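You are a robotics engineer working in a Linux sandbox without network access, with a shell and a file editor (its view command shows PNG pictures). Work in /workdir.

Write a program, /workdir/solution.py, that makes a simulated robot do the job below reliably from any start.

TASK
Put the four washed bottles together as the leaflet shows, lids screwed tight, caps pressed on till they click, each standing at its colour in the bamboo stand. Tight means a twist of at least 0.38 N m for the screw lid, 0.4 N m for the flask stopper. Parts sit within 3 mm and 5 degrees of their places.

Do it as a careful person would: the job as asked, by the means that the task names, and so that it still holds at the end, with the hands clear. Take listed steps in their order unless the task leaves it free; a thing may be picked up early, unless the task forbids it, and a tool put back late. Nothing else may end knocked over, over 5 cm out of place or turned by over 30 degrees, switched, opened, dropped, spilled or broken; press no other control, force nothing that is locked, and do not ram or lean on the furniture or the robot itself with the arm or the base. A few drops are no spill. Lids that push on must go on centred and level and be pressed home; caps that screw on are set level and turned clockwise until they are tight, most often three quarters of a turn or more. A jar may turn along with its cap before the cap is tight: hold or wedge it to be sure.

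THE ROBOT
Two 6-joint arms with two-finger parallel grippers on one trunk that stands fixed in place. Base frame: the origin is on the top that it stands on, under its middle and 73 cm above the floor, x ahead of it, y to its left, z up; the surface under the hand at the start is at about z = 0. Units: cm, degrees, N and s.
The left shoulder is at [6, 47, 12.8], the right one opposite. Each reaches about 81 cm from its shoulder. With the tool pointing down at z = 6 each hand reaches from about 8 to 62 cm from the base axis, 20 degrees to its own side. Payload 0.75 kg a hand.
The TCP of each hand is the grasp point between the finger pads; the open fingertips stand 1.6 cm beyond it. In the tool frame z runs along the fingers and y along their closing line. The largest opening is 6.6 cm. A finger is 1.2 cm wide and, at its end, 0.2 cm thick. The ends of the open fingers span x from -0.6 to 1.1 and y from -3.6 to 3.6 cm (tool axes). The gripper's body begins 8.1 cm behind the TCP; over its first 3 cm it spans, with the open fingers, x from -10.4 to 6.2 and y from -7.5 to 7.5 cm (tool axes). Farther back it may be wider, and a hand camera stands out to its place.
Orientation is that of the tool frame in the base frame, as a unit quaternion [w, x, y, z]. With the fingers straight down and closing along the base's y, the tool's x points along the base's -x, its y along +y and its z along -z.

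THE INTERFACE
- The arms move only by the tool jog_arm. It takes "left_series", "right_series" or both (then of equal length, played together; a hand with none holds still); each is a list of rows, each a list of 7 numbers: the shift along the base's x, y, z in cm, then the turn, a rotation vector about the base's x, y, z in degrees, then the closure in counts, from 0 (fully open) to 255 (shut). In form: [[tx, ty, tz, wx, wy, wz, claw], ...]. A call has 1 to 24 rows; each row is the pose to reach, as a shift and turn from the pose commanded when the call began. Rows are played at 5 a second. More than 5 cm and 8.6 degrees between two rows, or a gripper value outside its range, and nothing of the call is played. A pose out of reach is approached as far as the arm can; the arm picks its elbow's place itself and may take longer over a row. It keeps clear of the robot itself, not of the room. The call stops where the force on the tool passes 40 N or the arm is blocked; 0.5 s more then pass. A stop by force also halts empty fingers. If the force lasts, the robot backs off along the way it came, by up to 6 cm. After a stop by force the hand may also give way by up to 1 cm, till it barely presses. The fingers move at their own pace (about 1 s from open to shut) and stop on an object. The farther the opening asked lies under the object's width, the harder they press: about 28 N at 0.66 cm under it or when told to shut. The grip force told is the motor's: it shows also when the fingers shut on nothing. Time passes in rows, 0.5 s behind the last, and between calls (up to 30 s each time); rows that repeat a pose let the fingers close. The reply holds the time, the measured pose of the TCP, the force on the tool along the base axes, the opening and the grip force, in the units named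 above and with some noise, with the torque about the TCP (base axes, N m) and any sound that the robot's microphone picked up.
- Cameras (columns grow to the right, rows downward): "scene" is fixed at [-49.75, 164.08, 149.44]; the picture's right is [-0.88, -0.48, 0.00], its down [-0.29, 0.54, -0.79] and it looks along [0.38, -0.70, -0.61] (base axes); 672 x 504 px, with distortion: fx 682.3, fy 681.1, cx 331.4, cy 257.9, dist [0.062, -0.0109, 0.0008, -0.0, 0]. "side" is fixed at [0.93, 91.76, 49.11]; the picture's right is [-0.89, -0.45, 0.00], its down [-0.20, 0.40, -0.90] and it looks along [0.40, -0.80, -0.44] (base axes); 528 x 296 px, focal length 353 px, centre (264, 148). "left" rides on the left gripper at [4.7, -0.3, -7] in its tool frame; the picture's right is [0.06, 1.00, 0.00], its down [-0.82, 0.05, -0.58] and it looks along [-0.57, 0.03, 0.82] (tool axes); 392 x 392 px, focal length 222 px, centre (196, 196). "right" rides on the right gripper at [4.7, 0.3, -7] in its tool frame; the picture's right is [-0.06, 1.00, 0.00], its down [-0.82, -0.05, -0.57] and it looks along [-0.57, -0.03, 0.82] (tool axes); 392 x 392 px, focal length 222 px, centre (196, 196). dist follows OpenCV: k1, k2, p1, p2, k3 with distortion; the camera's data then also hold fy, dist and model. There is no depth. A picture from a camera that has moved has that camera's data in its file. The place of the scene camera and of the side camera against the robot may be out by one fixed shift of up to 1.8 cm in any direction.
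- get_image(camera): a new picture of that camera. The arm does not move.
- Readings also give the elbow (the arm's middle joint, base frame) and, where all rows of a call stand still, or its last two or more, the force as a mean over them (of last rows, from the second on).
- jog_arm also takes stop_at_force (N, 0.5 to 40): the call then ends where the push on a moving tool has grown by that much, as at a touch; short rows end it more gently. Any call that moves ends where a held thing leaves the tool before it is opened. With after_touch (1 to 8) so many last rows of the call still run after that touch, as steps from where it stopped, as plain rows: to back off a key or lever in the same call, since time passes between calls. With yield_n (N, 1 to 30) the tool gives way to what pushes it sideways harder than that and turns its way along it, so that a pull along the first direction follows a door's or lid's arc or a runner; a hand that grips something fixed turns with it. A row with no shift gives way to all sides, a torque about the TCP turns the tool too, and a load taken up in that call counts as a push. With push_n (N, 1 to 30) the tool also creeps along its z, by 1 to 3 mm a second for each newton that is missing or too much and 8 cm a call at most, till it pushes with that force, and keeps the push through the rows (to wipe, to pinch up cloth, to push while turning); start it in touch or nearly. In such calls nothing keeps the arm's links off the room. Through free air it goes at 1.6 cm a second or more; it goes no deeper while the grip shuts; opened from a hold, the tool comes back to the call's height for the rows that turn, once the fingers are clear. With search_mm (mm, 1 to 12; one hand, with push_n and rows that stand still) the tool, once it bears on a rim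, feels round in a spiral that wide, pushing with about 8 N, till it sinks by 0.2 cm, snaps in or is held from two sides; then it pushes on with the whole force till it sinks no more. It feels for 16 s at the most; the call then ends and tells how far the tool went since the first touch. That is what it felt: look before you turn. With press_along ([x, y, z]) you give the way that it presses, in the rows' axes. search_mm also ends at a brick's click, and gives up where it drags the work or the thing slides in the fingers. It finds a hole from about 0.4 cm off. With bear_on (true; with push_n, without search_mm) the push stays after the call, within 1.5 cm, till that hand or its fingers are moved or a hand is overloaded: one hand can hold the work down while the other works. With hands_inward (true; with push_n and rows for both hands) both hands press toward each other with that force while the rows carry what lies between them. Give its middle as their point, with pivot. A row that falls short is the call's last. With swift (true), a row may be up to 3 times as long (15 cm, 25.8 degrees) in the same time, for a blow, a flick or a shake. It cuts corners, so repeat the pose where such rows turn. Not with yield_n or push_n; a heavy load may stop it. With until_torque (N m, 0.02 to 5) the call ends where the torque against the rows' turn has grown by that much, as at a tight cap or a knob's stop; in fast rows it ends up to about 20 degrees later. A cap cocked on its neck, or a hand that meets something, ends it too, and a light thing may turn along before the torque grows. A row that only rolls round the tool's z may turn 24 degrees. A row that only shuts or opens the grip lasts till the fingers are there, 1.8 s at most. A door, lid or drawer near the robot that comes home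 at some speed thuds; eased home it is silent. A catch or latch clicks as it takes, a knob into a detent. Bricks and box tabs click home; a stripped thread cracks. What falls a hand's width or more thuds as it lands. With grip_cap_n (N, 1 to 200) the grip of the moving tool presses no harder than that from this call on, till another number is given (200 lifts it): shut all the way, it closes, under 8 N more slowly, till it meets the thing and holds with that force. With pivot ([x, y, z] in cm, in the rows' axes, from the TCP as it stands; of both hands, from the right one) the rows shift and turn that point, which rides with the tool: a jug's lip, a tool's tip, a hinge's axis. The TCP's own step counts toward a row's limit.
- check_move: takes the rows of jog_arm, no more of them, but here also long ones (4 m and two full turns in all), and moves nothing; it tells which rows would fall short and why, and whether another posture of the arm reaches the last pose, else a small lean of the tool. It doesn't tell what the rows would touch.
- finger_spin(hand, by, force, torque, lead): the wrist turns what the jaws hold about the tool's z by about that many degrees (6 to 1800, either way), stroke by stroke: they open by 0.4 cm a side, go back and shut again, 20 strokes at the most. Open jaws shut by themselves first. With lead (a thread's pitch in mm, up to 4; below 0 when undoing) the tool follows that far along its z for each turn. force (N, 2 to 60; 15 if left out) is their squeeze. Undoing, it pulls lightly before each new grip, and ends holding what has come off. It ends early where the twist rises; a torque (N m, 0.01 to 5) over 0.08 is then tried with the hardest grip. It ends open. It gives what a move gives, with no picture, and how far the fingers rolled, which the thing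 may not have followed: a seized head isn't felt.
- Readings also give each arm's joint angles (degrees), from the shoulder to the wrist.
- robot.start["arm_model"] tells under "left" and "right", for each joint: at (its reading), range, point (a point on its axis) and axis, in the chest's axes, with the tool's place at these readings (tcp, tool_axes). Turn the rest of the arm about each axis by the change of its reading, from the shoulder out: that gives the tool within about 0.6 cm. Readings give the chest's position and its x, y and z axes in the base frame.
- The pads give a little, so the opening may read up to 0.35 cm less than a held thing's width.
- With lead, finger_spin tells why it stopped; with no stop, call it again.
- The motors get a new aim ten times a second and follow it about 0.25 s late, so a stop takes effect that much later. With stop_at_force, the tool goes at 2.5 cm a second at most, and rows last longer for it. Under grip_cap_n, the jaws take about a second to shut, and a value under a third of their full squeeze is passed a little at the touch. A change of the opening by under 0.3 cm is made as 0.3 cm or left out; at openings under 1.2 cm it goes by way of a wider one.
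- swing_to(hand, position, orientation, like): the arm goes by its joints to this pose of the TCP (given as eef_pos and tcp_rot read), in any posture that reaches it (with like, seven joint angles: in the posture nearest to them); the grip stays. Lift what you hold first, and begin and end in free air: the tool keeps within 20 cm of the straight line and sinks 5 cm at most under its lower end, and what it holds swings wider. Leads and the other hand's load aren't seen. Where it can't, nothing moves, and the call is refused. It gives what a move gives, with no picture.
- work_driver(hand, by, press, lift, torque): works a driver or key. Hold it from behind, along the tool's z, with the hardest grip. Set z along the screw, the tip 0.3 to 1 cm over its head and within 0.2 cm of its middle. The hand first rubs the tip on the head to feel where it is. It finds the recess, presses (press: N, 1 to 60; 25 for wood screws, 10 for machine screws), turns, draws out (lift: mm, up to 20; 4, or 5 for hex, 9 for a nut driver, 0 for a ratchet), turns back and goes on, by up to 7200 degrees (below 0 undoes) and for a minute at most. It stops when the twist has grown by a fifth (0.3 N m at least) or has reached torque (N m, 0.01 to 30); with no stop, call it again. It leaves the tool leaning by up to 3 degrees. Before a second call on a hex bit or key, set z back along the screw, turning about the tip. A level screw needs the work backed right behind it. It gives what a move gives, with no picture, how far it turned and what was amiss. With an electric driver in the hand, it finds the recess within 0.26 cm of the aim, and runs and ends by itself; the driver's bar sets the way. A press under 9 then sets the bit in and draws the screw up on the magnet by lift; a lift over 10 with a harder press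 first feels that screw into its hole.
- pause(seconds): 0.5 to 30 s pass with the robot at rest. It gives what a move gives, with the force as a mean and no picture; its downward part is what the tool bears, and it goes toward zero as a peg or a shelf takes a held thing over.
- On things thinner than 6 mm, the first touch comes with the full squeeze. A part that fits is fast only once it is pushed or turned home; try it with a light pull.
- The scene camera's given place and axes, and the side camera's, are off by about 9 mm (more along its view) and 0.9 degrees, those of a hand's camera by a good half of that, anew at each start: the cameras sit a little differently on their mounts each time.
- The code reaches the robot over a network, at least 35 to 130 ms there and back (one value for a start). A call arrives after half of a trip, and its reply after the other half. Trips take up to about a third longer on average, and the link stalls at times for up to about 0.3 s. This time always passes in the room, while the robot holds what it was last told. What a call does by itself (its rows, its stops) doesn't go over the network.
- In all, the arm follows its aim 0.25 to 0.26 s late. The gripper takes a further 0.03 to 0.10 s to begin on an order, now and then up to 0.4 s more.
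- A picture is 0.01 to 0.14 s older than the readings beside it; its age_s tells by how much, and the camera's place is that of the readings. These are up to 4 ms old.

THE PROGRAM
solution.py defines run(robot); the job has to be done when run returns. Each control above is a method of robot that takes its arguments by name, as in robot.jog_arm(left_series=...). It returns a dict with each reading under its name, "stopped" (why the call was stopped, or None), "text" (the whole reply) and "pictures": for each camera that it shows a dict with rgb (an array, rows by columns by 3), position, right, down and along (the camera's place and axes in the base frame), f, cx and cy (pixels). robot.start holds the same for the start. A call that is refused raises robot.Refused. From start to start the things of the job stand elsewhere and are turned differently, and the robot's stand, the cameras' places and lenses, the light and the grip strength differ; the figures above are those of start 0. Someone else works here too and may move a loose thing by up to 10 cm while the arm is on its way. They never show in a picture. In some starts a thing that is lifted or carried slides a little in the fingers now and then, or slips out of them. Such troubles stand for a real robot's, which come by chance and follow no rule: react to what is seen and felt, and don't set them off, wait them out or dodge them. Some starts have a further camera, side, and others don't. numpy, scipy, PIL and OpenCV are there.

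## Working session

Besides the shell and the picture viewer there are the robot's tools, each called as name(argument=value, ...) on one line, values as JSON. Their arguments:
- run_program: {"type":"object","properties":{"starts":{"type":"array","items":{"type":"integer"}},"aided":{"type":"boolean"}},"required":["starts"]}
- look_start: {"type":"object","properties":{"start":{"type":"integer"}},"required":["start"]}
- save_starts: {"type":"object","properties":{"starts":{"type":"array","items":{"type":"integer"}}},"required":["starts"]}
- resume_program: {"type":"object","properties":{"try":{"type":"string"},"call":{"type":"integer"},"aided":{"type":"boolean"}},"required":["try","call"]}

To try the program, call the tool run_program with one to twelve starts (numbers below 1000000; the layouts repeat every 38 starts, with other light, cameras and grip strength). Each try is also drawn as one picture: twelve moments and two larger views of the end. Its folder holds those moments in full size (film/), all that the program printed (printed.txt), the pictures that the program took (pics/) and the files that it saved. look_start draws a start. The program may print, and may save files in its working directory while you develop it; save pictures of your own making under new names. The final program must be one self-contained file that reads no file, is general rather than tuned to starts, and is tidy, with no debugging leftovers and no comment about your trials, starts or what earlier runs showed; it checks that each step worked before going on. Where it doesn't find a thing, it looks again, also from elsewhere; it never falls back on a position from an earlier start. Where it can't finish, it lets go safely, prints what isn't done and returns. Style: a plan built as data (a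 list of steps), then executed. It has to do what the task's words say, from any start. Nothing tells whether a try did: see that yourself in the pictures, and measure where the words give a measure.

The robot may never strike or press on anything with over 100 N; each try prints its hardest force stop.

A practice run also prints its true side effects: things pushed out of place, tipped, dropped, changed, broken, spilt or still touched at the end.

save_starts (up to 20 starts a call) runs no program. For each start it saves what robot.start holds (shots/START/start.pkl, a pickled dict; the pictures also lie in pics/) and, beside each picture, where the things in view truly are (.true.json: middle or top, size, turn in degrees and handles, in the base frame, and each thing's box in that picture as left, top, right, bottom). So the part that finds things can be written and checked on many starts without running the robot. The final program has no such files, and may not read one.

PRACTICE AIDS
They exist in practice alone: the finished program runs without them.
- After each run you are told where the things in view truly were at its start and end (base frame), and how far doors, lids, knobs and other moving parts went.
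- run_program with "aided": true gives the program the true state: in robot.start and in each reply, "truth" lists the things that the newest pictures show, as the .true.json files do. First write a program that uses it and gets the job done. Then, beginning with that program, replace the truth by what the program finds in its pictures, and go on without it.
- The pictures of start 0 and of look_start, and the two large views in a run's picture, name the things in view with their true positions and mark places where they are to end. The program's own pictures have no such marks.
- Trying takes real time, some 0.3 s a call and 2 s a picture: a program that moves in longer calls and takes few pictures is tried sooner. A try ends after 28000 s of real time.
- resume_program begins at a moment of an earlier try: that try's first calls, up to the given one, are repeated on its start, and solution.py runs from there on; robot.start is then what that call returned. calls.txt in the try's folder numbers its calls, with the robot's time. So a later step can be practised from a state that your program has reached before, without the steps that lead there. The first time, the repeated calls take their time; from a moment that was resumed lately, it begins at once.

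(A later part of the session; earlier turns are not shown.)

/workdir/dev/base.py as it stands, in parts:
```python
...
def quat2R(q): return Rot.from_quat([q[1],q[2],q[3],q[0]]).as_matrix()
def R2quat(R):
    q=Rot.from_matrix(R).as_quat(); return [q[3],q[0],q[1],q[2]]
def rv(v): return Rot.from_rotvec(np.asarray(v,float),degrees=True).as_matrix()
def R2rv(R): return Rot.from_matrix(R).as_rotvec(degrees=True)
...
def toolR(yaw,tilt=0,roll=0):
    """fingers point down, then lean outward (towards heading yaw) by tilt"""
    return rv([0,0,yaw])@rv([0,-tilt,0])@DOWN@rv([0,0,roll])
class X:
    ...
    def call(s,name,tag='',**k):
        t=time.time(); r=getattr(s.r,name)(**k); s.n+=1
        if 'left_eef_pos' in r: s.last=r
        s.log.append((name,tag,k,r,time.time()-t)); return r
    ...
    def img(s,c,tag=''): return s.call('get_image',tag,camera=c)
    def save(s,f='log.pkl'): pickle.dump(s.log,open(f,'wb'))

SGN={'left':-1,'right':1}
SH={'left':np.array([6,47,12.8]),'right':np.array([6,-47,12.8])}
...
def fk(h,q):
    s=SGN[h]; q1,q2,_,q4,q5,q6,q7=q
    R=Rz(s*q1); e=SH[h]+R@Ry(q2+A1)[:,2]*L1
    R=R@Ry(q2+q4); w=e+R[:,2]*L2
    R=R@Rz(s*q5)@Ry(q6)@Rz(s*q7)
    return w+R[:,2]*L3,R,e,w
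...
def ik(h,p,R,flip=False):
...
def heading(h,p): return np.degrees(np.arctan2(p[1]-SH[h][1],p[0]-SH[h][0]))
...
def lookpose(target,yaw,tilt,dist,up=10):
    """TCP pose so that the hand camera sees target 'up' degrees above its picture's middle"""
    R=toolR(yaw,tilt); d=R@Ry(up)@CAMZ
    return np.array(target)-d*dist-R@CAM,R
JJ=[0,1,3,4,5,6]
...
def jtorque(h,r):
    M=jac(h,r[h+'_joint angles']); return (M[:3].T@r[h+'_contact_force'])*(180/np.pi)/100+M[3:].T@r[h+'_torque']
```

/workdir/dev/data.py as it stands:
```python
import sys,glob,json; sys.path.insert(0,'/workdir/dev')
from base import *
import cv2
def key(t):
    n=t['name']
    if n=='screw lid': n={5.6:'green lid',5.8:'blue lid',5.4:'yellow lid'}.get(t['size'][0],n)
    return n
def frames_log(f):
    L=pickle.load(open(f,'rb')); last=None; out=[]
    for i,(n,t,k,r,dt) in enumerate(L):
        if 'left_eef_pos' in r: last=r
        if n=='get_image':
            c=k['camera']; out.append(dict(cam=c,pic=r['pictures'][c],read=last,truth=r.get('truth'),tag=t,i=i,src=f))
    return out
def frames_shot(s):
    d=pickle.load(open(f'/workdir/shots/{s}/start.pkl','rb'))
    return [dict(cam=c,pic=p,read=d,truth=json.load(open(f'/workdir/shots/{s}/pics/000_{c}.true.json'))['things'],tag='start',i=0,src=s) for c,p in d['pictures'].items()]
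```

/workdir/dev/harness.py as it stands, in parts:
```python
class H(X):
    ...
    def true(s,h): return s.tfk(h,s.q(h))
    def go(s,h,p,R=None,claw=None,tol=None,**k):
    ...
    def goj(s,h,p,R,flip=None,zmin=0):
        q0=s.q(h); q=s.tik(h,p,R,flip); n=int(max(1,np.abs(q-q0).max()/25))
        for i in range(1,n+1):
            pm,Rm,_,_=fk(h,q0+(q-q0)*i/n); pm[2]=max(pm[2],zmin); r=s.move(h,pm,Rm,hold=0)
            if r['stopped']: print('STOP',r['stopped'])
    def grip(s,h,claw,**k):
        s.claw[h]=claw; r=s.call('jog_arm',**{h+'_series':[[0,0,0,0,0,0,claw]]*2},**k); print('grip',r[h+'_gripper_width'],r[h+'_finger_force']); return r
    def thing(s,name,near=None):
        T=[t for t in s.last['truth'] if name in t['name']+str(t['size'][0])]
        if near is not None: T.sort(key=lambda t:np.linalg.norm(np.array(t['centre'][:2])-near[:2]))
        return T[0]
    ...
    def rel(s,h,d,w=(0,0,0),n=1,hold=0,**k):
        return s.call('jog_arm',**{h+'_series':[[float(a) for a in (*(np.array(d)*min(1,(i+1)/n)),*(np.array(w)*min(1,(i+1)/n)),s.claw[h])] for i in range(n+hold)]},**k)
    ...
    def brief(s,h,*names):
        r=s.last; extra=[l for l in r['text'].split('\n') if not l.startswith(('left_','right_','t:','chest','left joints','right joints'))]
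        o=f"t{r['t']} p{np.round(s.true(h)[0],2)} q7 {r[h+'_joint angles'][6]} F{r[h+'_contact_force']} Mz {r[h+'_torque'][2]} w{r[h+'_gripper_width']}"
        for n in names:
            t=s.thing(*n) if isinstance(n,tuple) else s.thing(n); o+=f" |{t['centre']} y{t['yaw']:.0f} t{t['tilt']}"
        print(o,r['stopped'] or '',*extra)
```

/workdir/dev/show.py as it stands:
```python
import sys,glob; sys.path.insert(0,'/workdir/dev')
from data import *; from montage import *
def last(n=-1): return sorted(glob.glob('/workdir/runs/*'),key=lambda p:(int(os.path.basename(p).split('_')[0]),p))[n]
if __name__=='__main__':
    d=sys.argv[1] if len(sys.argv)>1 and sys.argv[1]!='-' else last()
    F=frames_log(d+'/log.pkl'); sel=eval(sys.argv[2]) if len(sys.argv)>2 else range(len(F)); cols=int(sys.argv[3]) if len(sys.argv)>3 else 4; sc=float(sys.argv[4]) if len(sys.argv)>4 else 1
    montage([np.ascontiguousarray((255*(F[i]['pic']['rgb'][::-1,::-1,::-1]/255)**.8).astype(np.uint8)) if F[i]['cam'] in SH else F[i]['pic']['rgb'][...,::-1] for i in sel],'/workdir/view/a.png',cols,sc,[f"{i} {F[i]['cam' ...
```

```bash
cd /workdir; cat runs/011_start2/printed.txt | head -30
```

```text
grip 6.6 0.0
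go [38.1  8.4 17.4] 9 [-0.06 -0.01 -0.08]
grip 5.65 28.8
t109.2 p[38.09  8.31 17.33] q7 72.2 F[-0.5, -1.5, -0.1] Mz -0.03 w5.65 |[37.9, 8.3, 17.2] y-108 t0 |[37.9, 8.3, 8.3] y22 t0 
t110.8 p[38.07  8.37 17.33] q7 72.2 F[-1.5, 0.9, 3.6] Mz 0.01 w5.65 |[37.8, 8.4, 17.2] y-108 t0 |[37.9, 8.3, 8.3] y22 t0 
t112.6 p[38.13  8.43 17.31] q7 27.5 F[-4.9, 7.5, -0.7] Mz 0.02 w5.65 |[37.9, 8.5, 17.2] y-152 t1 |[37.8, 8.5, 8.3] y5 t1 
t114.5 p[38.32  8.22 17.3 ] q7 -17.4 F[-2.4, 3.8, 7.0] Mz 0.05 w5.65 |[38.2, 8.4, 17.2] y163 t1 |[38.0, 8.5, 8.3] y-13 t1 
t116.5 p[38.08  7.97 17.24] q7 -61.8 F[-2.2, 3.7, 11.9] Mz 0.08 w5.65 |[38.1, 8.1, 17.2] y118 t2 |[38.0, 8.4, 8.4] y-15 t2 
push 5 [37.2, 3.9, 1.7]
grip 6.6 0.1
go [38.2  8.5 17.4] 5 [ 0.01  0.   -0.08]
grip 5.62 28.2
t129.1 p[38.15  8.5  17.42] q7 72.3 F[4.4, -4.1, 0.7] Mz -0.01 w5.62 |[37.9, 8.5, 17.2] y118 t0 |[37.9, 8.5, 8.4] y-16 t0 
t130.8 p[38.07  8.6  17.35] q7 72.4 F[4.4, -4.6, 10.6] Mz 0.02 w5.62 |[37.9, 8.6, 17.1] y118 t1 |[37.9, 8.5, 8.3] y-16 t1 
t132.7 p[38.3   8.54 17.36] q7 27.4 F[-1.2, 2.3, 8.3] Mz 0.08 w5.62 |[38.1, 8.6, 17.2] y74 t2 |[37.9, 8.4, 8.4] y-38 t2 
t134.6 p[38.2   8.27 17.31] q7 -17.5 F[-5.0, 4.8, 10.8] Mz 0.04 w5.62 |[38.1, 8.4, 17.1] y29 t2 |[37.9, 8.3, 8.4] y-41 t1 
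t136.4 p[38.06  8.09 17.25] q7 -61.8 F[-3.5, 5.9, 11.0] Mz 0.02 w5.62 |[38.0, 8.2, 17.0] y-15 t1 |[37.9, 8.4, 8.3] y-46 t1 
push 8 [37.2, 3.9, 1.7]
grip 6.6 0.0
go [38.1  8.5 17.4] 1 [-0.05  0.03  0.03]
grip 5.62 29.3
t145.6 p[38.04  8.51 17.49] q7 72.6 F[6.6, -7.4, 2.5] Mz -0.02 w5.62 |[37.7, 8.5, 17.0] y-16 t0 |[37.8, 8.5, 8.3] y-46 t0 
t147.2 p[37.82  8.77 17.53] q7 72.8 F[2.7, -2.3, 12.7] Mz 0.0 w5.62 |[37.5, 8.7, 17.1] y-15 t2 |[37.7, 8.6, 8.4] y-46 t2 
t149.2 p[38.17  8.77 17.5 ] q7 27.4 F[-0.1, 1.6, 14.9] Mz 0.07 w5.62 |[37.9, 8.9, 17.0] y-60 t2 |[37.8, 8.6, 8.4] y-51 t2 
t151.0 p[38.28  8.28 17.45] q7 -17.6 F[-5.9, 5.9, 13.7] Mz 0.05 w5.62 |[38.1, 8.5, 17.0] y-105 t2 |[37.9, 8.4, 8.4] y-52 t2 
t152.9 p[37.99  7.96 17.36] q7 -61.9 F[-3.8, 4.7, 16.6] Mz 0.06 w5.62 |[38.0, 8.2, 16.9] y-150 t1 |[37.8, 8.3, 8.3] y-54 t1 
push 12 [37.2, 3.9, 1.7]
grip 6.6 0.0
go [38.   8.4 17.4] 11 [ 0.04 -0.02  0.14]
grip 5.6 28.6
```

```bash
cd /workdir; sed -n 24,34p runs/009_start2/calls.txt; cat >> dev/harness.py <<'EOF'

    def pick(s,h,name,ztip,tilt,cap=None,xy=None):
        b=np.array(s.thing(*name)['centre'] if isinstance(name,tuple) else s.thing(name)['centre']) if xy is None else np.array([*xy,0.]); b[2]=0; R=toolR(heading(h,b),tilt); g=b+[0,0,ztip]-R@[.22,0,1.3]
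        s.go(h,g+[0,0,12],R); s.go(h,g+[0,0,5],R,tol=.2); s.img(h,'pre'); s.go(h,g,R,tol=.15); s.grip(h,255,**({'grip_cap_n':cap} if cap else {})); s.img(h,'got')
        s.go(h,[g[0],g[1],max(g[2]+8,20)],R)
    def over(s,h,name,xy,zc,tilt,off=(0,0)):
        R=toolR(heading(h,xy),tilt); p,_=s.true(h); c=np.array(s.thing(name)['centre']); g=np.array([*xy,zc+p[2]-c[2]])
        s.go(h,[p[0],p[1],g[2]+3]); s.go(h,g+[0,0,3],R); s.img(h,'over')
        for i in range(2):
            p,_=s.true(h); c=np.array(s.thing(name)['centre']); s.go(h,p+np.array([*(np.array(xy)+off),zc])-c,R,tol=.12)
        s.brief(h,name)
EOF
cat > /tmp/e.py <<'EOF'
def run(robot):
    x=H(robot,2); D=[0,0,-1]
    try:
        x.call('pause',seconds=.5)
        b=np.array(x.thing('mixer')['centre'])[:2]
        h='left'; x.go(h,[25,20,22],toolR(-50,0)); x.pick(h,'ball',1.6,0); x.brief(h,'ball'); x.over(h,'ball',b,15.8+2.2,0); x.img(h)
        x.grip(h,60); x.brief(h,'ball','mixer'); x.go(h,[37.8,8.4,24]); x.img(h); x.brief(h,'ball','mixer'); x.grip(h,0)
        p,Rl=lookpose(np.array([*b,16]),-75,70,19,0); x.goj(h,p,Rl)
        h='right'; x.pick(h,'strainer',1.9,30); x.brief(h,'strainer'); x.go(h,[28,-12,24],toolR(55,30)); x.over(h,'strainer',b,15.8+1.3+.4,30); x.img('left'); x.img(h)
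        x.rel(h,[0,0,0],hold=9,push_n=3,press_along=D); x.brief(h,'strainer','mixer'); x.img('left')
        x.rel(h,[0,0,.2]); x.grip(h,0); x.brief(h,'strainer','mixer'); x.img('left'); p,R=x.true(h); x.go(h,p+[0,0,5]); x.brief(h,'strainer','mixer'); x.img(h); x.img('left')
    finally: x.save()
EOF
cat dev/base.py dev/harness.py /tmp/e.py > solution.py
```

```text
24 27.6 s jog_arm
25 28.6 s jog_arm
26 48.5 s jog_arm
27 50.6 s jog_arm
28 52.1 s jog_arm
29 54.7 s jog_arm
30 56.8 s jog_arm
31 57.7 s jog_arm
32 57.8 s get_image
33 59.1 s jog_arm
34 59.9 s jog_arm
```

resume_program(try="009_start2", call=29, aided=true)

```text
start 2: the program ran to its end; ended at 129 s after 75 calls; force stops 0; side effects: none; picture: runs/012_start2/film.png
truly, at the start (base frame, cm): bamboo bottle stand middle [37.2, 3.9, 1.7], turned -94.0 degrees; infuser bottle middle [67.8, 33.7, 8.0], turned -96.0 degrees; fruit basket middle [59.9, -28.4, 4.9], turned 108.0 degrees; pip sieve middle [25.5, 11.2, 1.3], turned 95.0 degrees; mixer bottle middle [42.1, -36.3, 7.5], turned -22.0 degrees; wire mixing ball middle [20.8, 18.7, 1.8], turned 79.0 degrees; strainer middle [29.5, -34.8, 1.3], turned 176.0 degrees; tea flask middle [20.1, 38.6, 8.3], turned -157.0 degrees; tea basket middle [47.2, 29.3, 3.6], turned -90.0 degrees; filter bottle middle [40.5, -24.2, 8.5], turned -94.0 degrees; filter holder middle [57.4, 33.9, 4.1], turned 173.0 degrees; carbon filter middle [48.2, -16.1, 2.6], turned 34.0 degrees; screw lid middle [31.5, -22.2, 2.3], turned 77.0 degrees; spout cap middle [27.8, 22.3, 1.0], turned -107.0 degrees; screw lid middle [32.8, 33.2, 2.2], turned -87.0 degrees; spout cap middle [20.6, 2.1, 1.0], turned 46.0 degrees
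truly, at the end (base frame, cm): bamboo bottle stand middle [37.2, 3.9, 1.7], turned -94.0 degrees; infuser bottle middle [67.8, 33.7, 8.0], turned -96.0 degrees; fruit basket middle [59.9, -28.4, 4.9], turned 108.0 degrees; pip sieve middle [25.5, 11.2, 1.3], turned 95.0 degrees; mixer bottle middle [37.8, 8.4, 8.3], turned 22.0 degrees; wire mixing ball middle [38.0, 8.5, 3.0], turned 77.0 degrees; strainer middle [37.8, 8.4, 15.7], turned -152.0 degrees; tea flask middle [20.1, 38.6, 8.3], turned -157.0 degrees; tea basket middle [47.2, 29.3, 3.6], turned -90.0 degrees; filter bottle middle [40.5, -24.2, 8.5], turned -94.0 degrees; filter holder middle [57.4, 33.9, 4.1], turned 173.0 degrees; carbon filter middle [48.2, -16.1, 2.6], turned 34.0 degrees; screw lid middle [31.5, -22.2, 2.3], turned 77.0 degrees; spout cap middle [27.8, 22.3, 1.0], turned -107.0 degrees; screw lid middle [32.8, 33.2, 2.2], turned -87.0 degrees; spout cap middle [20.6, 2.1, 1.0], turned 46.0 degrees
go [20.9 18.5  7.9] 1 [-0.01 -0.11 -0.03]
go [20.9 18.5  2.9] 0 [ 0.04 -0.03  0.11]
grip 3.6 28.9
t65.8 p[20.58 18.62 18.69] q7 3.2 F[1.1, -0.1, -3.9] Mz -0.01 w3.6 |[20.4, 19.0, 17.6] y79 t2 
go [38.1  8.1 19.1] 8 [-0.04 -0.08  0.07]
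go [38.1  8.1 19.1] 8 [0.08 0.02 0.06]
t85.1 p[38.17  8.07 19.14] q7 2.7 F[0.7, -1.9, 3.2] Mz 0.02 w3.6 |[37.9, 8.3, 18.1] y91 t0 
grip 5.1 0.3
t86.5 p[38.17  8.08 19.09] q7 2.7 F[-0.5, 0.0, 1.5] Mz -0.02 w5.1 |[38.0, 8.5, 3.0] y77 t0 |[37.8, 8.4, 8.3] y22 t0  heard: thud
t87.8 p[37.73  8.46 23.86] q7 2.6 F[-6.1, 9.1, -5.3] Mz -0.06 w5.1 |[38.0, 8.5, 3.0] y77 t0 |[37.8, 8.4, 8.3] y22 t0 
grip 6.6 0.0
go [ 29.1 -35.    8.1] 4 [ 0.11  0.08 -0.09]
go [ 29.1 -35.    3.1] 1 [-0.03  0.13  0.05]
grip 4.72 27.9
t108.9 p[ 29.18 -34.96  18.82] q7 -0.4 F[1.6, 1.2, -3.3] Mz -0.01 w4.72 |[29.6, -34.6, 17.0] y174 t1 
go [37.5  7.9 19.3] 2 [-0.07  0.    0.04]
go [37.6  7.8 19.1] 4 [ 0.04 -0.03 -0.  ]
t121.6 p[37.6   7.79 19.15] q7 -0.8 F[-1.6, -2.8, -3.4] Mz -0.01 w4.72 |[37.9, 8.4, 17.5] y-154 t15 
t124.5 p[37.56  7.77 18.02] q7 -1.0 F[4.4, 7.2, 3.6] Mz -0.02 w4.72 |[37.8, 8.4, 16.4] y-154 t15 |[37.8, 8.4, 8.3] y22 t0 
grip 6.6 0.1
t126.9 p[37.6   7.69 18.38] q7 -1.0 F[-2.9, -5.4, -3.5] Mz 0.04 w6.6 |[37.8, 8.4, 15.7] y-152 t0 |[37.8, 8.4, 8.3] y22 t0 
t128.2 p[37.52  7.52 24.48] q7 -0.9 F[-5.7, -9.5, -5.2] Mz 0.02 w6.6 |[37.8, 8.4, 15.7] y-152 t0 |[37.8, 8.4, 8.3] y22 t0
```

```bash
cd /workdir; grep -v '^go' runs/012_start2/printed.txt | head -30;  python3 dev/show.py - "range(13)" 5 1
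```

```text
grip 3.6 28.9
t65.8 p[20.58 18.62 18.69] q7 3.2 F[1.1, -0.1, -3.9] Mz -0.01 w3.6 |[20.4, 19.0, 17.6] y79 t2 
t85.1 p[38.17  8.07 19.14] q7 2.7 F[0.7, -1.9, 3.2] Mz 0.02 w3.6 |[37.9, 8.3, 18.1] y91 t0 
grip 5.1 0.3
t86.5 p[38.17  8.08 19.09] q7 2.7 F[-0.5, 0.0, 1.5] Mz -0.02 w5.1 |[38.0, 8.5, 3.0] y77 t0 |[37.8, 8.4, 8.3] y22 t0  heard: thud
t87.8 p[37.73  8.46 23.86] q7 2.6 F[-6.1, 9.1, -5.3] Mz -0.06 w5.1 |[38.0, 8.5, 3.0] y77 t0 |[37.8, 8.4, 8.3] y22 t0 
grip 6.6 0.0
grip 4.72 27.9
t108.9 p[ 29.18 -34.96  18.82] q7 -0.4 F[1.6, 1.2, -3.3] Mz -0.01 w4.72 |[29.6, -34.6, 17.0] y174 t1 
t121.6 p[37.6   7.79 19.15] q7 -0.8 F[-1.6, -2.8, -3.4] Mz -0.01 w4.72 |[37.9, 8.4, 17.5] y-154 t15 
t124.5 p[37.56  7.77 18.02] q7 -1.0 F[4.4, 7.2, 3.6] Mz -0.02 w4.72 |[37.8, 8.4, 16.4] y-154 t15 |[37.8, 8.4, 8.3] y22 t0 
grip 6.6 0.1
t126.9 p[37.6   7.69 18.38] q7 -1.0 F[-2.9, -5.4, -3.5] Mz 0.04 w6.6 |[37.8, 8.4, 15.7] y-152 t0 |[37.8, 8.4, 8.3] y22 t0 
t128.2 p[37.52  7.52 24.48] q7 -0.9 F[-5.7, -9.5, -5.2] Mz 0.02 w6.6 |[37.8, 8.4, 15.7] y-152 t0 |[37.8, 8.4, 8.3] y22 t0 
```

View /workdir/view/a.png

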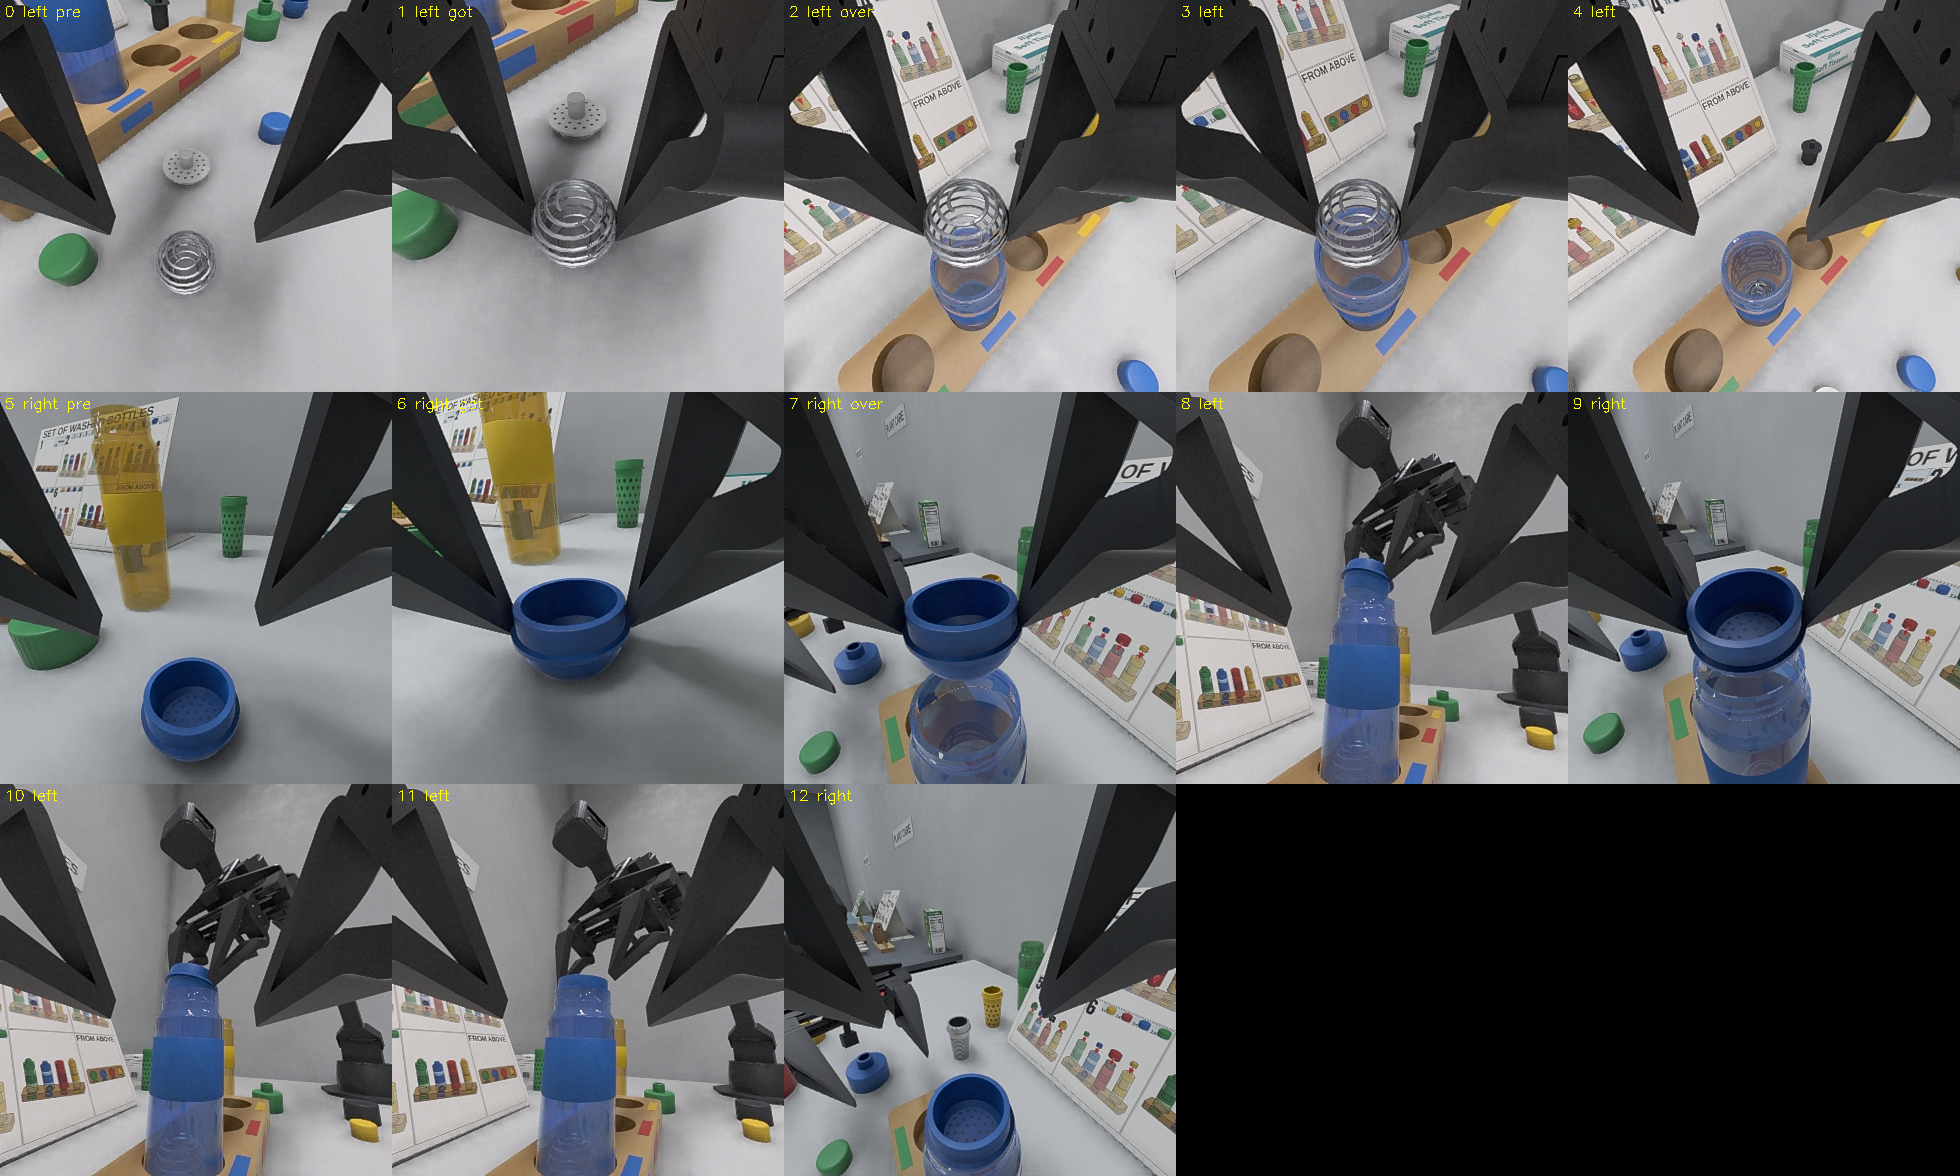

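```bash
cd /workdir; cat > /tmp/a.py <<'EOF'
import sys; sys.path.insert(0,'dev')
from data import *
np.set_printoptions(precision=2,suppress=True,linewidth=190,floatmode='fixed',sign=' ')
def qq(h,p,R,fl): return ik(h,p,R,fl)[JJ]
for run,h,st in (('009_start2','right',2),):
    L=pickle.load(open(f'runs/{run}/log.pkl','rb')); s=pickle.load(open(f'shots/{st}/start.pkl','rb'))
    pc,Rc=np.array(s[h+'_eef_pos']),quat2R(s[h+'_tcp_rot']); qm0=qq(h,pc,Rc,False)
    for n,t,k,r,dt in L[:32]:
        if n!='jog_arm' or h+'_series' not in k: continue
        row=k[h+'_series'][-1]; pc=pc+row[:3]; Rc=rv(row[3:6])@Rc
        qm=qq(h,np.array(r[h+'_eef_pos']),quat2R(r[h+'_tcp_rot']),False); 
        print(len(k[h+'_series']),'dq',qm-qm0,' b',qq(h,pc,Rc,False)-qm,'tau',jtorque(h,r),[a for a in k if 'series' not in a]); qm0=qm
EOF
python3 /tmp/a.py
```

```text
6 dq [-22.39 -25.39  32.74   2.65 -41.92 -39.55]  b [-0.07 -1.30  0.74 -0.69 -0.52  0.26] tau [ 0.29 -0.32 -1.80  0.16 -0.84  0.01] []
4 dq [  0.46  10.79   7.92  -0.79 -21.17   0.41]  b [ 0.22  0.51  0.30 -1.30 -0.51  1.28] tau [-0.13 -0.89 -0.93  0.02 -0.13  0.04] []
1 dq [ 0.29  1.43  0.08 -0.54 -0.14  1.02]  b [ 0.17  0.95 -0.57 -1.04 -0.06  0.82] tau [-0.25 -0.27  0.28 -0.07  0.27  0.01] []
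1 dq [ 0.04  0.67 -0.78  0.43  0.55 -0.67]  b [ 0.09  0.70 -0.65 -1.22 -0.17  1.03] tau [-0.10  0.10  1.56 -0.05  0.78 -0.00] []
1 dq [-0.46  0.06 -0.11  0.45  0.08 -0.83]  b [ 0.46  0.40 -0.60 -1.87 -0.36  2.09] tau [ 0.45  0.69  1.99  0.09  0.86 -0.02] []
1 dq [ 0.21 -0.02 -0.05 -0.68 -0.28  1.18]  b [ 0.63  0.12 -0.52 -1.86 -0.26  1.98] tau [-0.44 -0.14 -0.57 -0.13 -0.17  0.00] []
3 dq [ 0.31  0.42  6.82 -0.07 -8.48  0.13]  b [ 0.54  1.24 -0.45 -2.15 -0.30  2.23] tau [-0.02 -0.88 -1.19 -0.01 -0.29 -0.02] []
1 dq [ 0.06  1.28  0.05 -0.40 -0.31  0.26]  b [ 0.36  1.16 -0.49 -1.56 -0.07  1.64] tau [-0.29 -1.16 -1.12 -0.02 -0.17  0.04] []
2 dq [-0.16  0.13  0.11  0.43 -0.14 -0.46]  b [ 0.52  1.02 -0.60 -1.99  0.08  2.11] tau [ 0.28 -1.50 -1.35  0.03 -0.23 -0.04] []
4 dq [ -0.07  -2.92 -11.78  -0.23  16.52   0.45]  b [ 0.51 -0.73 -0.80 -1.09  0.25  0.85] tau [ 0.14  1.82  1.60  0.07  0.15  0.00] []
5 dq [ 12.34 -13.70   3.53   8.06   8.41 -13.95]  b [ 0.64 -0.50 -0.02 -0.90 -0.26  0.81] tau [-0.09  0.17 -1.20  0.03 -0.98 -0.02] []
6 dq [ 31.03  17.24  -7.28  -7.66 -10.19  13.27]  b [ 0.97  0.54 -0.82 -1.53 -0.28  1.59] tau [-0.50  0.76  2.01 -0.19  1.13  0.00] []
7 dq [  0.88  48.61 -61.86  -0.69  13.05   1.07]  b [-0.08  0.69 -2.79 -0.51  1.75 -0.07] tau [-0.77  1.94  3.22 -0.21  2.09 -0.01] []
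2 dq [-0.55  0.04  1.09  0.79 -0.42 -1.19]  b [-0.14  0.11 -2.30 -0.85  1.33  0.41] tau [ 0.94 -0.55 -1.26  0.23 -0.82 -0.03] []
1 dq [ 0.00  0.05 -0.13 -0.31  0.12  0.15]  b [-0.19 -0.43 -1.82 -0.88  0.87  0.72] tau [ 0.32  0.42  0.43  0.12  0.17  0.01] []
1 dq [-0.09 -0.01  0.12 -0.25 -0.26  0.72]  b [-0.16 -0.97 -1.48 -0.67  0.68  0.33] tau [-0.16 -0.61 -1.80 -0.04 -1.31 -0.00] []
1 dq [-0.14 -0.06  0.69  0.52 -0.72 -0.84]  b [ 0.01 -1.45 -1.83 -0.95  1.20  0.76] tau [ 0.08 -0.25 -2.10 -0.02 -1.73 -0.07] []
1 dq [ 0.05  0.01 -0.40 -0.53  0.83  0.70]  b [ 0.13 -1.87 -1.91 -0.71  0.96  0.47] tau [ 0.09  2.61  1.87  0.06  0.53  0.01] []
1 dq [-0.00 -0.45  0.15  0.22 -0.18 -0.29]  b [ 0.26 -1.86 -2.10 -0.68  0.88  0.50] tau [-0.19  2.46  1.27 -0.08  0.14  0.01] []
1 dq [ 0.10 -0.11 -0.52  0.05  0.02 -0.03]  b [ 0.29 -1.79 -1.67 -0.72  0.74  0.55] tau [-0.75  2.15  1.57 -0.18  0.45  0.03] []
1 dq [ 0.04  0.02  0.29 -0.09 -0.14  0.12]  b [ 0.28 -1.82 -1.42 -0.66  0.68  0.48] tau [ 0.04 -0.52 -2.62 -0.03 -2.08 -0.05] []
2 dq [ 0.02 -0.63  3.23 -0.01 -2.62  0.07]  b [ 0.24 -1.99 -1.05 -0.59  0.68  0.33] tau [-0.65  0.72 -1.81 -0.20 -1.75 -0.02] []
2 dq [ 0.00 -0.01 -0.04  0.09  0.06 -0.29]  b [ 0.24 -1.83 -1.49 -0.61  1.14  0.50] tau [ 0.30  0.99 -0.15  0.05 -0.60 -0.03] []
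3 dq [  0.11  -2.41  10.79   0.21 -11.77  -0.73]  b [  0.13   0.58 -12.28  -0.82  12.91   1.23] tau [-0.99 -4.74 -1.92 -0.34  0.07 -0.11] ['push_n', 'search_mm', 'press_along']
2 dq [-0.01  0.01 -0.02  0.01  0.01 -0.01]  b [  0.14   0.56 -12.26  -0.83  12.90   1.25] tau [-0.37  0.79  0.96 -0.05  0.39  0.03] []
4 dq [ 0.69 -8.60  1.28 -0.39 14.29  1.94]  b [ -0.54   1.12 -18.76  -0.54  15.44   0.11] tau [ 0.31  2.42  1.33  0.11  0.04  0.02] []
10 dq [-22.95 -36.35  18.61  -0.10  47.47   6.85]  b [ -1.27   5.36 -20.02  -0.60  14.48  -1.06] tau [ 0.16 -0.00 -1.30  0.15 -1.04  0.06] []
```

```bash
cd /workdir; cat > /tmp/a.py <<'EOF'
import sys; sys.path.insert(0,'dev')
from data import *
im=np.full((900,1500,3),255,np.uint8); P=lambda x,y:(int(750-y*10),int(820-x*10))
col={'infuser bottle':(0,150,0),'mixer bottle':(255,0,0),'tea flask':(0,0,255),'filter bottle':(0,200,230)}
D={}
for s in range(38):
    T={}
    for f in frames_shot(s):
        for t in f['truth']: T[key(t),tuple(t['centre'][:2])]=t
    for t in T.values():
        x,y,_=t['centre']; k=key(t); r=min(np.hypot(x-6,y-47),np.hypot(x-6,y+47)); D.setdefault(k,[]).append(r)
        if 'stand' in k:
            a=np.radians(t['yaw']); cv2.line(im,P(x+13.5*np.cos(a),y+13.5*np.sin(a)),P(x-13.5*np.cos(a),y-13.5*np.sin(a)),(120,160,200),1)
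        else: cv2.circle(im,P(x,y),7 if k in col else 3,col.get(k,(60,60,60)),-1)
for y in (47,-47):
    for r in (20,40,55,70): cv2.circle(im,P(6,y),r*10,(200,200,200),1)
for x in range(0,81,10): cv2.putText(im,str(x),P(x,74),0,.5,(0,0,0))
cv2.imwrite('view/a.png',cv2.resize(im,None,fx=.7,fy=.7,interpolation=cv2.INTER_AREA))
for k,v in D.items(): print(k,len(v),np.percentile(v,[0,25,50,75,90,100]).round(0))
EOF
python3 /tmp/a.py
```

```text
bamboo bottle stand 38 [44. 47. 52. 54. 55. 57.]
infuser bottle 38 [34. 41. 45. 49. 53. 63.]
fruit basket 38 [19. 30. 39. 47. 52. 62.]
pip sieve 38 [22. 37. 42. 45. 49. 57.]
mixer bottle 38 [31. 42. 47. 52. 60. 65.]
wire mixing ball 37 [16. 28. 38. 45. 50. 57.]
strainer 38 [19. 29. 36. 43. 51. 65.]
tea flask 38 [16. 34. 45. 53. 59. 62.]
tea basket 38 [16. 25. 33. 45. 51. 60.]
filter bottle 38 [31. 45. 51. 57. 60. 68.]
filter holder 38 [18. 28. 37. 49. 61. 66.]
carbon filter 38 [14. 33. 38. 48. 54. 63.]
green lid 38 [19. 31. 36. 39. 41. 51.]
spout cap 76 [13. 29. 38. 46. 48. 53.]
blue lid 38 [15. 20. 27. 34. 38. 49.]
flask stopper 1 [28. 28. 28. 28. 28. 28.]
```

View /workdir/view/a.png

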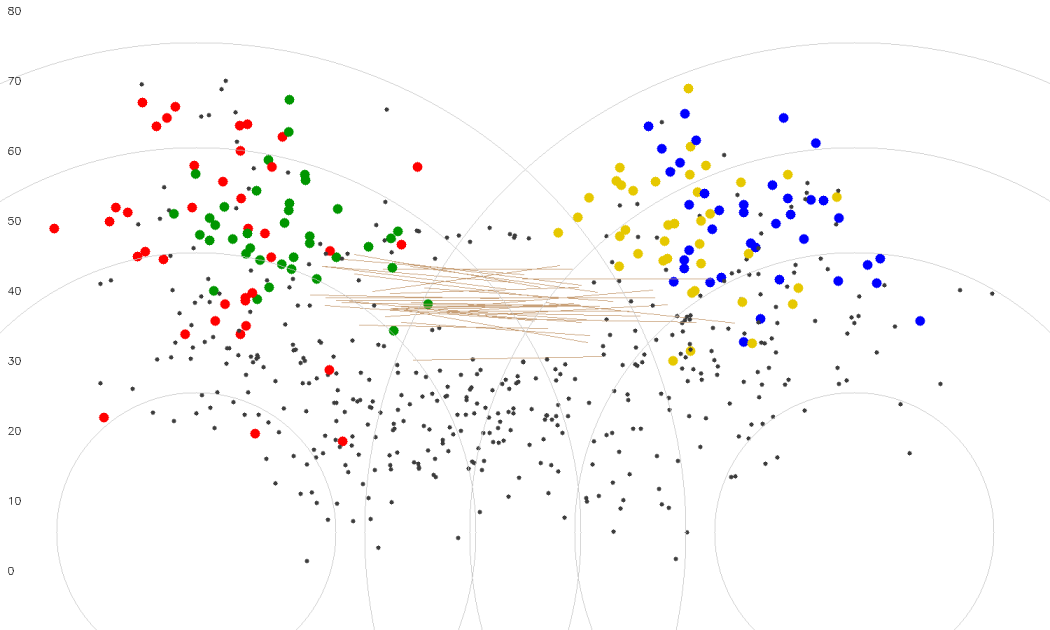

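```bash
cd /workdir; cat > /tmp/e.py <<'EOF'
def run(robot):
    x=X(robot); rng=np.random.default_rng(1); D=[]
    try:
        for h in SH:
            s=SGN[h]
            for (px,py,pz,tilt) in ((30,30,24,0),(36,14,26,30),(25,38,32,10),(38,20,27,15)):
                p=np.array([px,-s*py,pz],float); R=toolR(heading(h,p),tilt)
                r=x.call('swing_to',hand=h,position=list(p),orientation=R2quat(R)); qc=ik(h,p,R); qb=qc.copy()
                D.append((h,'swing',qc.copy(),r))
                for i in range(22):
                    amp=rng.choice([.3,.8,1.5,3]); dq=rng.normal(size=7)*amp*(rng.random(7)<.6); dq[2]=0; dq-=.3*(qc-qb)*(dq!=0)
                    p0,R0,_,_=fk(h,qc); n=int(rng.choice([1,1,3])); hold=int(rng.choice([0,0,3]))
                    n=max(n,int(np.linalg.norm(fk(h,qc+dq)[0]-p0)/3)+1,int(np.abs(dq).sum()/7)+1); rows=[]
                    for k in range(n+hold):
                        p1,R1,_,_=fk(h,qc+dq*min(1,(k+1)/n)); rows.append([float(a) for a in (*(p1-p0),*R2rv(R1@R0.T),0)])
                    r=x.call('jog_arm',**{h+'_series':rows}); qc=qc+dq; D.append((h,(n,hold),qc.copy(),r))
            x.call('swing_to',hand=h,position=[25,-s*45,30],orientation=R2quat(toolR(0,0)))
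    finally: pickle.dump([(a,b,c,{k:v for k,v in r.items() if k not in('truth',)}) for a,b,c,r in D],open('servo.pkl','wb'))
EOF
cat dev/base.py /tmp/e.py > solution.py
```

```text
(no output)
```

run_program(starts=[2,12], aided=true)

```text
start 2: the program ran to its end; ended at 229 s after 186 calls; force stops 0; side effects: none; picture: runs/013_start2/film.png
truly, at the start (base frame, cm): bamboo bottle stand middle [37.2, 3.9, 1.7], turned -94.0 degrees; infuser bottle middle [67.8, 33.7, 8.0], turned -96.0 degrees; fruit basket middle [59.9, -28.4, 4.9], turned 108.0 degrees; pip sieve middle [25.5, 11.2, 1.3], turned 95.0 degrees; mixer bottle middle [42.1, -36.3, 7.5], turned -22.0 degrees; wire mixing ball middle [20.8, 18.7, 1.8], turned 79.0 degrees; strainer middle [29.5, -34.8, 1.3], turned 176.0 degrees; tea flask middle [20.1, 38.6, 8.3], turned -157.0 degrees; tea basket middle [47.2, 29.3, 3.6], turned -90.0 degrees; filter bottle middle [40.5, -24.2, 8.5], turned -94.0 degrees; filter holder middle [57.4, 33.9, 4.1], turned 173.0 degrees; carbon filter middle [48.2, -16.1, 2.6], turned 34.0 degrees; screw lid middle [31.5, -22.2, 2.3], turned 77.0 degrees; spout cap middle [27.8, 22.3, 1.0], turned -107.0 degrees; screw lid middle [32.8, 33.2, 2.2], turned -87.0 degrees; spout cap middle [20.6, 2.1, 1.0], turned 46.0 degrees
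truly, at the end (base frame, cm): bamboo bottle stand middle [37.2, 3.9, 1.7], turned -94.0 degrees; infuser bottle middle [67.8, 33.7, 8.0], turned -96.0 degrees; fruit basket middle [59.9, -28.4, 4.9], turned 108.0 degrees; pip sieve middle [25.5, 11.2, 1.3], turned 95.0 degrees; mixer bottle middle [42.1, -36.3, 7.5], turned -22.0 degrees; wire mixing ball middle [20.8, 18.7, 1.8], turned 79.0 degrees; strainer middle [29.5, -34.8, 1.3], turned 176.0 degrees; tea flask middle [20.1, 38.6, 8.3], turned -157.0 degrees; tea basket middle [47.2, 29.3, 3.6], turned -90.0 degrees; filter bottle middle [40.5, -24.2, 8.5], turned -94.0 degrees; filter holder middle [57.4, 33.9, 4.1], turned 173.0 degrees; carbon filter middle [48.2, -16.1, 2.6], turned 34.0 degrees; screw lid middle [31.5, -22.2, 2.3], turned 77.0 degrees; spout cap middle [27.8, 22.3, 1.0], turned -107.0 degrees; screw lid middle [32.8, 33.2, 2.2], turned -87.0 degrees; spout cap middle [20.6, 2.1, 1.0], turned 46.0 degrees

start 12: the program ran to its end; ended at 223 s after 186 calls; force stops 0; side effects: none; picture: runs/013_start12/film.png
truly, at the start (base frame, cm): bamboo bottle stand middle [42.1, 3.0, 1.7], turned -98.0 degrees; infuser bottle middle [54.8, 38.4, 8.0], turned 9.0 degrees; fruit basket middle [36.8, -23.1, 4.9], turned 99.0 degrees; pip sieve middle [23.8, 5.7, 1.3], turned 73.0 degrees; mixer bottle middle [53.4, -42.6, 7.5], turned 6.0 degrees; wire mixing ball middle [30.1, 42.7, 1.8], turned 37.0 degrees; strainer middle [35.9, -36.0, 1.3], turned -93.0 degrees; tea flask middle [64.3, 39.7, 8.3], turned 56.0 degrees; tea basket middle [11.5, 32.1, 3.6], turned -66.0 degrees; filter bottle middle [50.5, -25.1, 8.5], turned 43.0 degrees; filter holder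 middle [14.2, 13.1, 4.1], turned -116.0 degrees; carbon filter middle [16.7, -36.0, 2.6], turned -98.0 degrees; screw lid middle [27.6, -23.2, 2.3], turned -68.0 degrees; spout cap middle [21.2, 14.5, 1.0], turned -116.0 degrees; screw lid middle [40.1, 43.7, 2.2], turned 150.0 degrees; spout cap middle [22.1, -3.8, 1.0], turned 95.0 degrees
truly, at the end (base frame, cm): bamboo bottle stand middle [42.1, 3.0, 1.7], turned -98.0 degrees; infuser bottle middle [54.8, 38.4, 8.0], turned 9.0 degrees; fruit basket middle [36.8, -23.1, 4.9], turned 99.0 degrees; pip sieve middle [23.8, 5.7, 1.3], turned 73.0 degrees; mixer bottle middle [53.4, -42.6, 7.5], turned 6.0 degrees; wire mixing ball middle [30.1, 42.7, 1.8], turned 37.0 degrees; strainer middle [35.9, -36.0, 1.3], turned -93.0 degrees; tea flask middle [64.3, 39.7, 8.3], turned 56.0 degrees; tea basket middle [11.5, 32.1, 3.6], turned -66.0 degrees; filter bottle middle [50.5, -25.1, 8.5], turned 43.0 degrees; filter holder middle [14.2, 13.1, 4.1], turned -116.0 degrees; carbon filter middle [16.7, -36.0, 2.6], turned -98.0 degrees; screw lid middle [27.6, -23.2, 2.3], turned -68.0 degrees; spout cap middle [21.2, 14.5, 1.0], turned -116.0 degrees; screw lid middle [40.1, 43.7, 2.2], turned 150.0 degrees; spout cap middle [22.1, -3.8, 1.0], turned 95.0 degrees
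```

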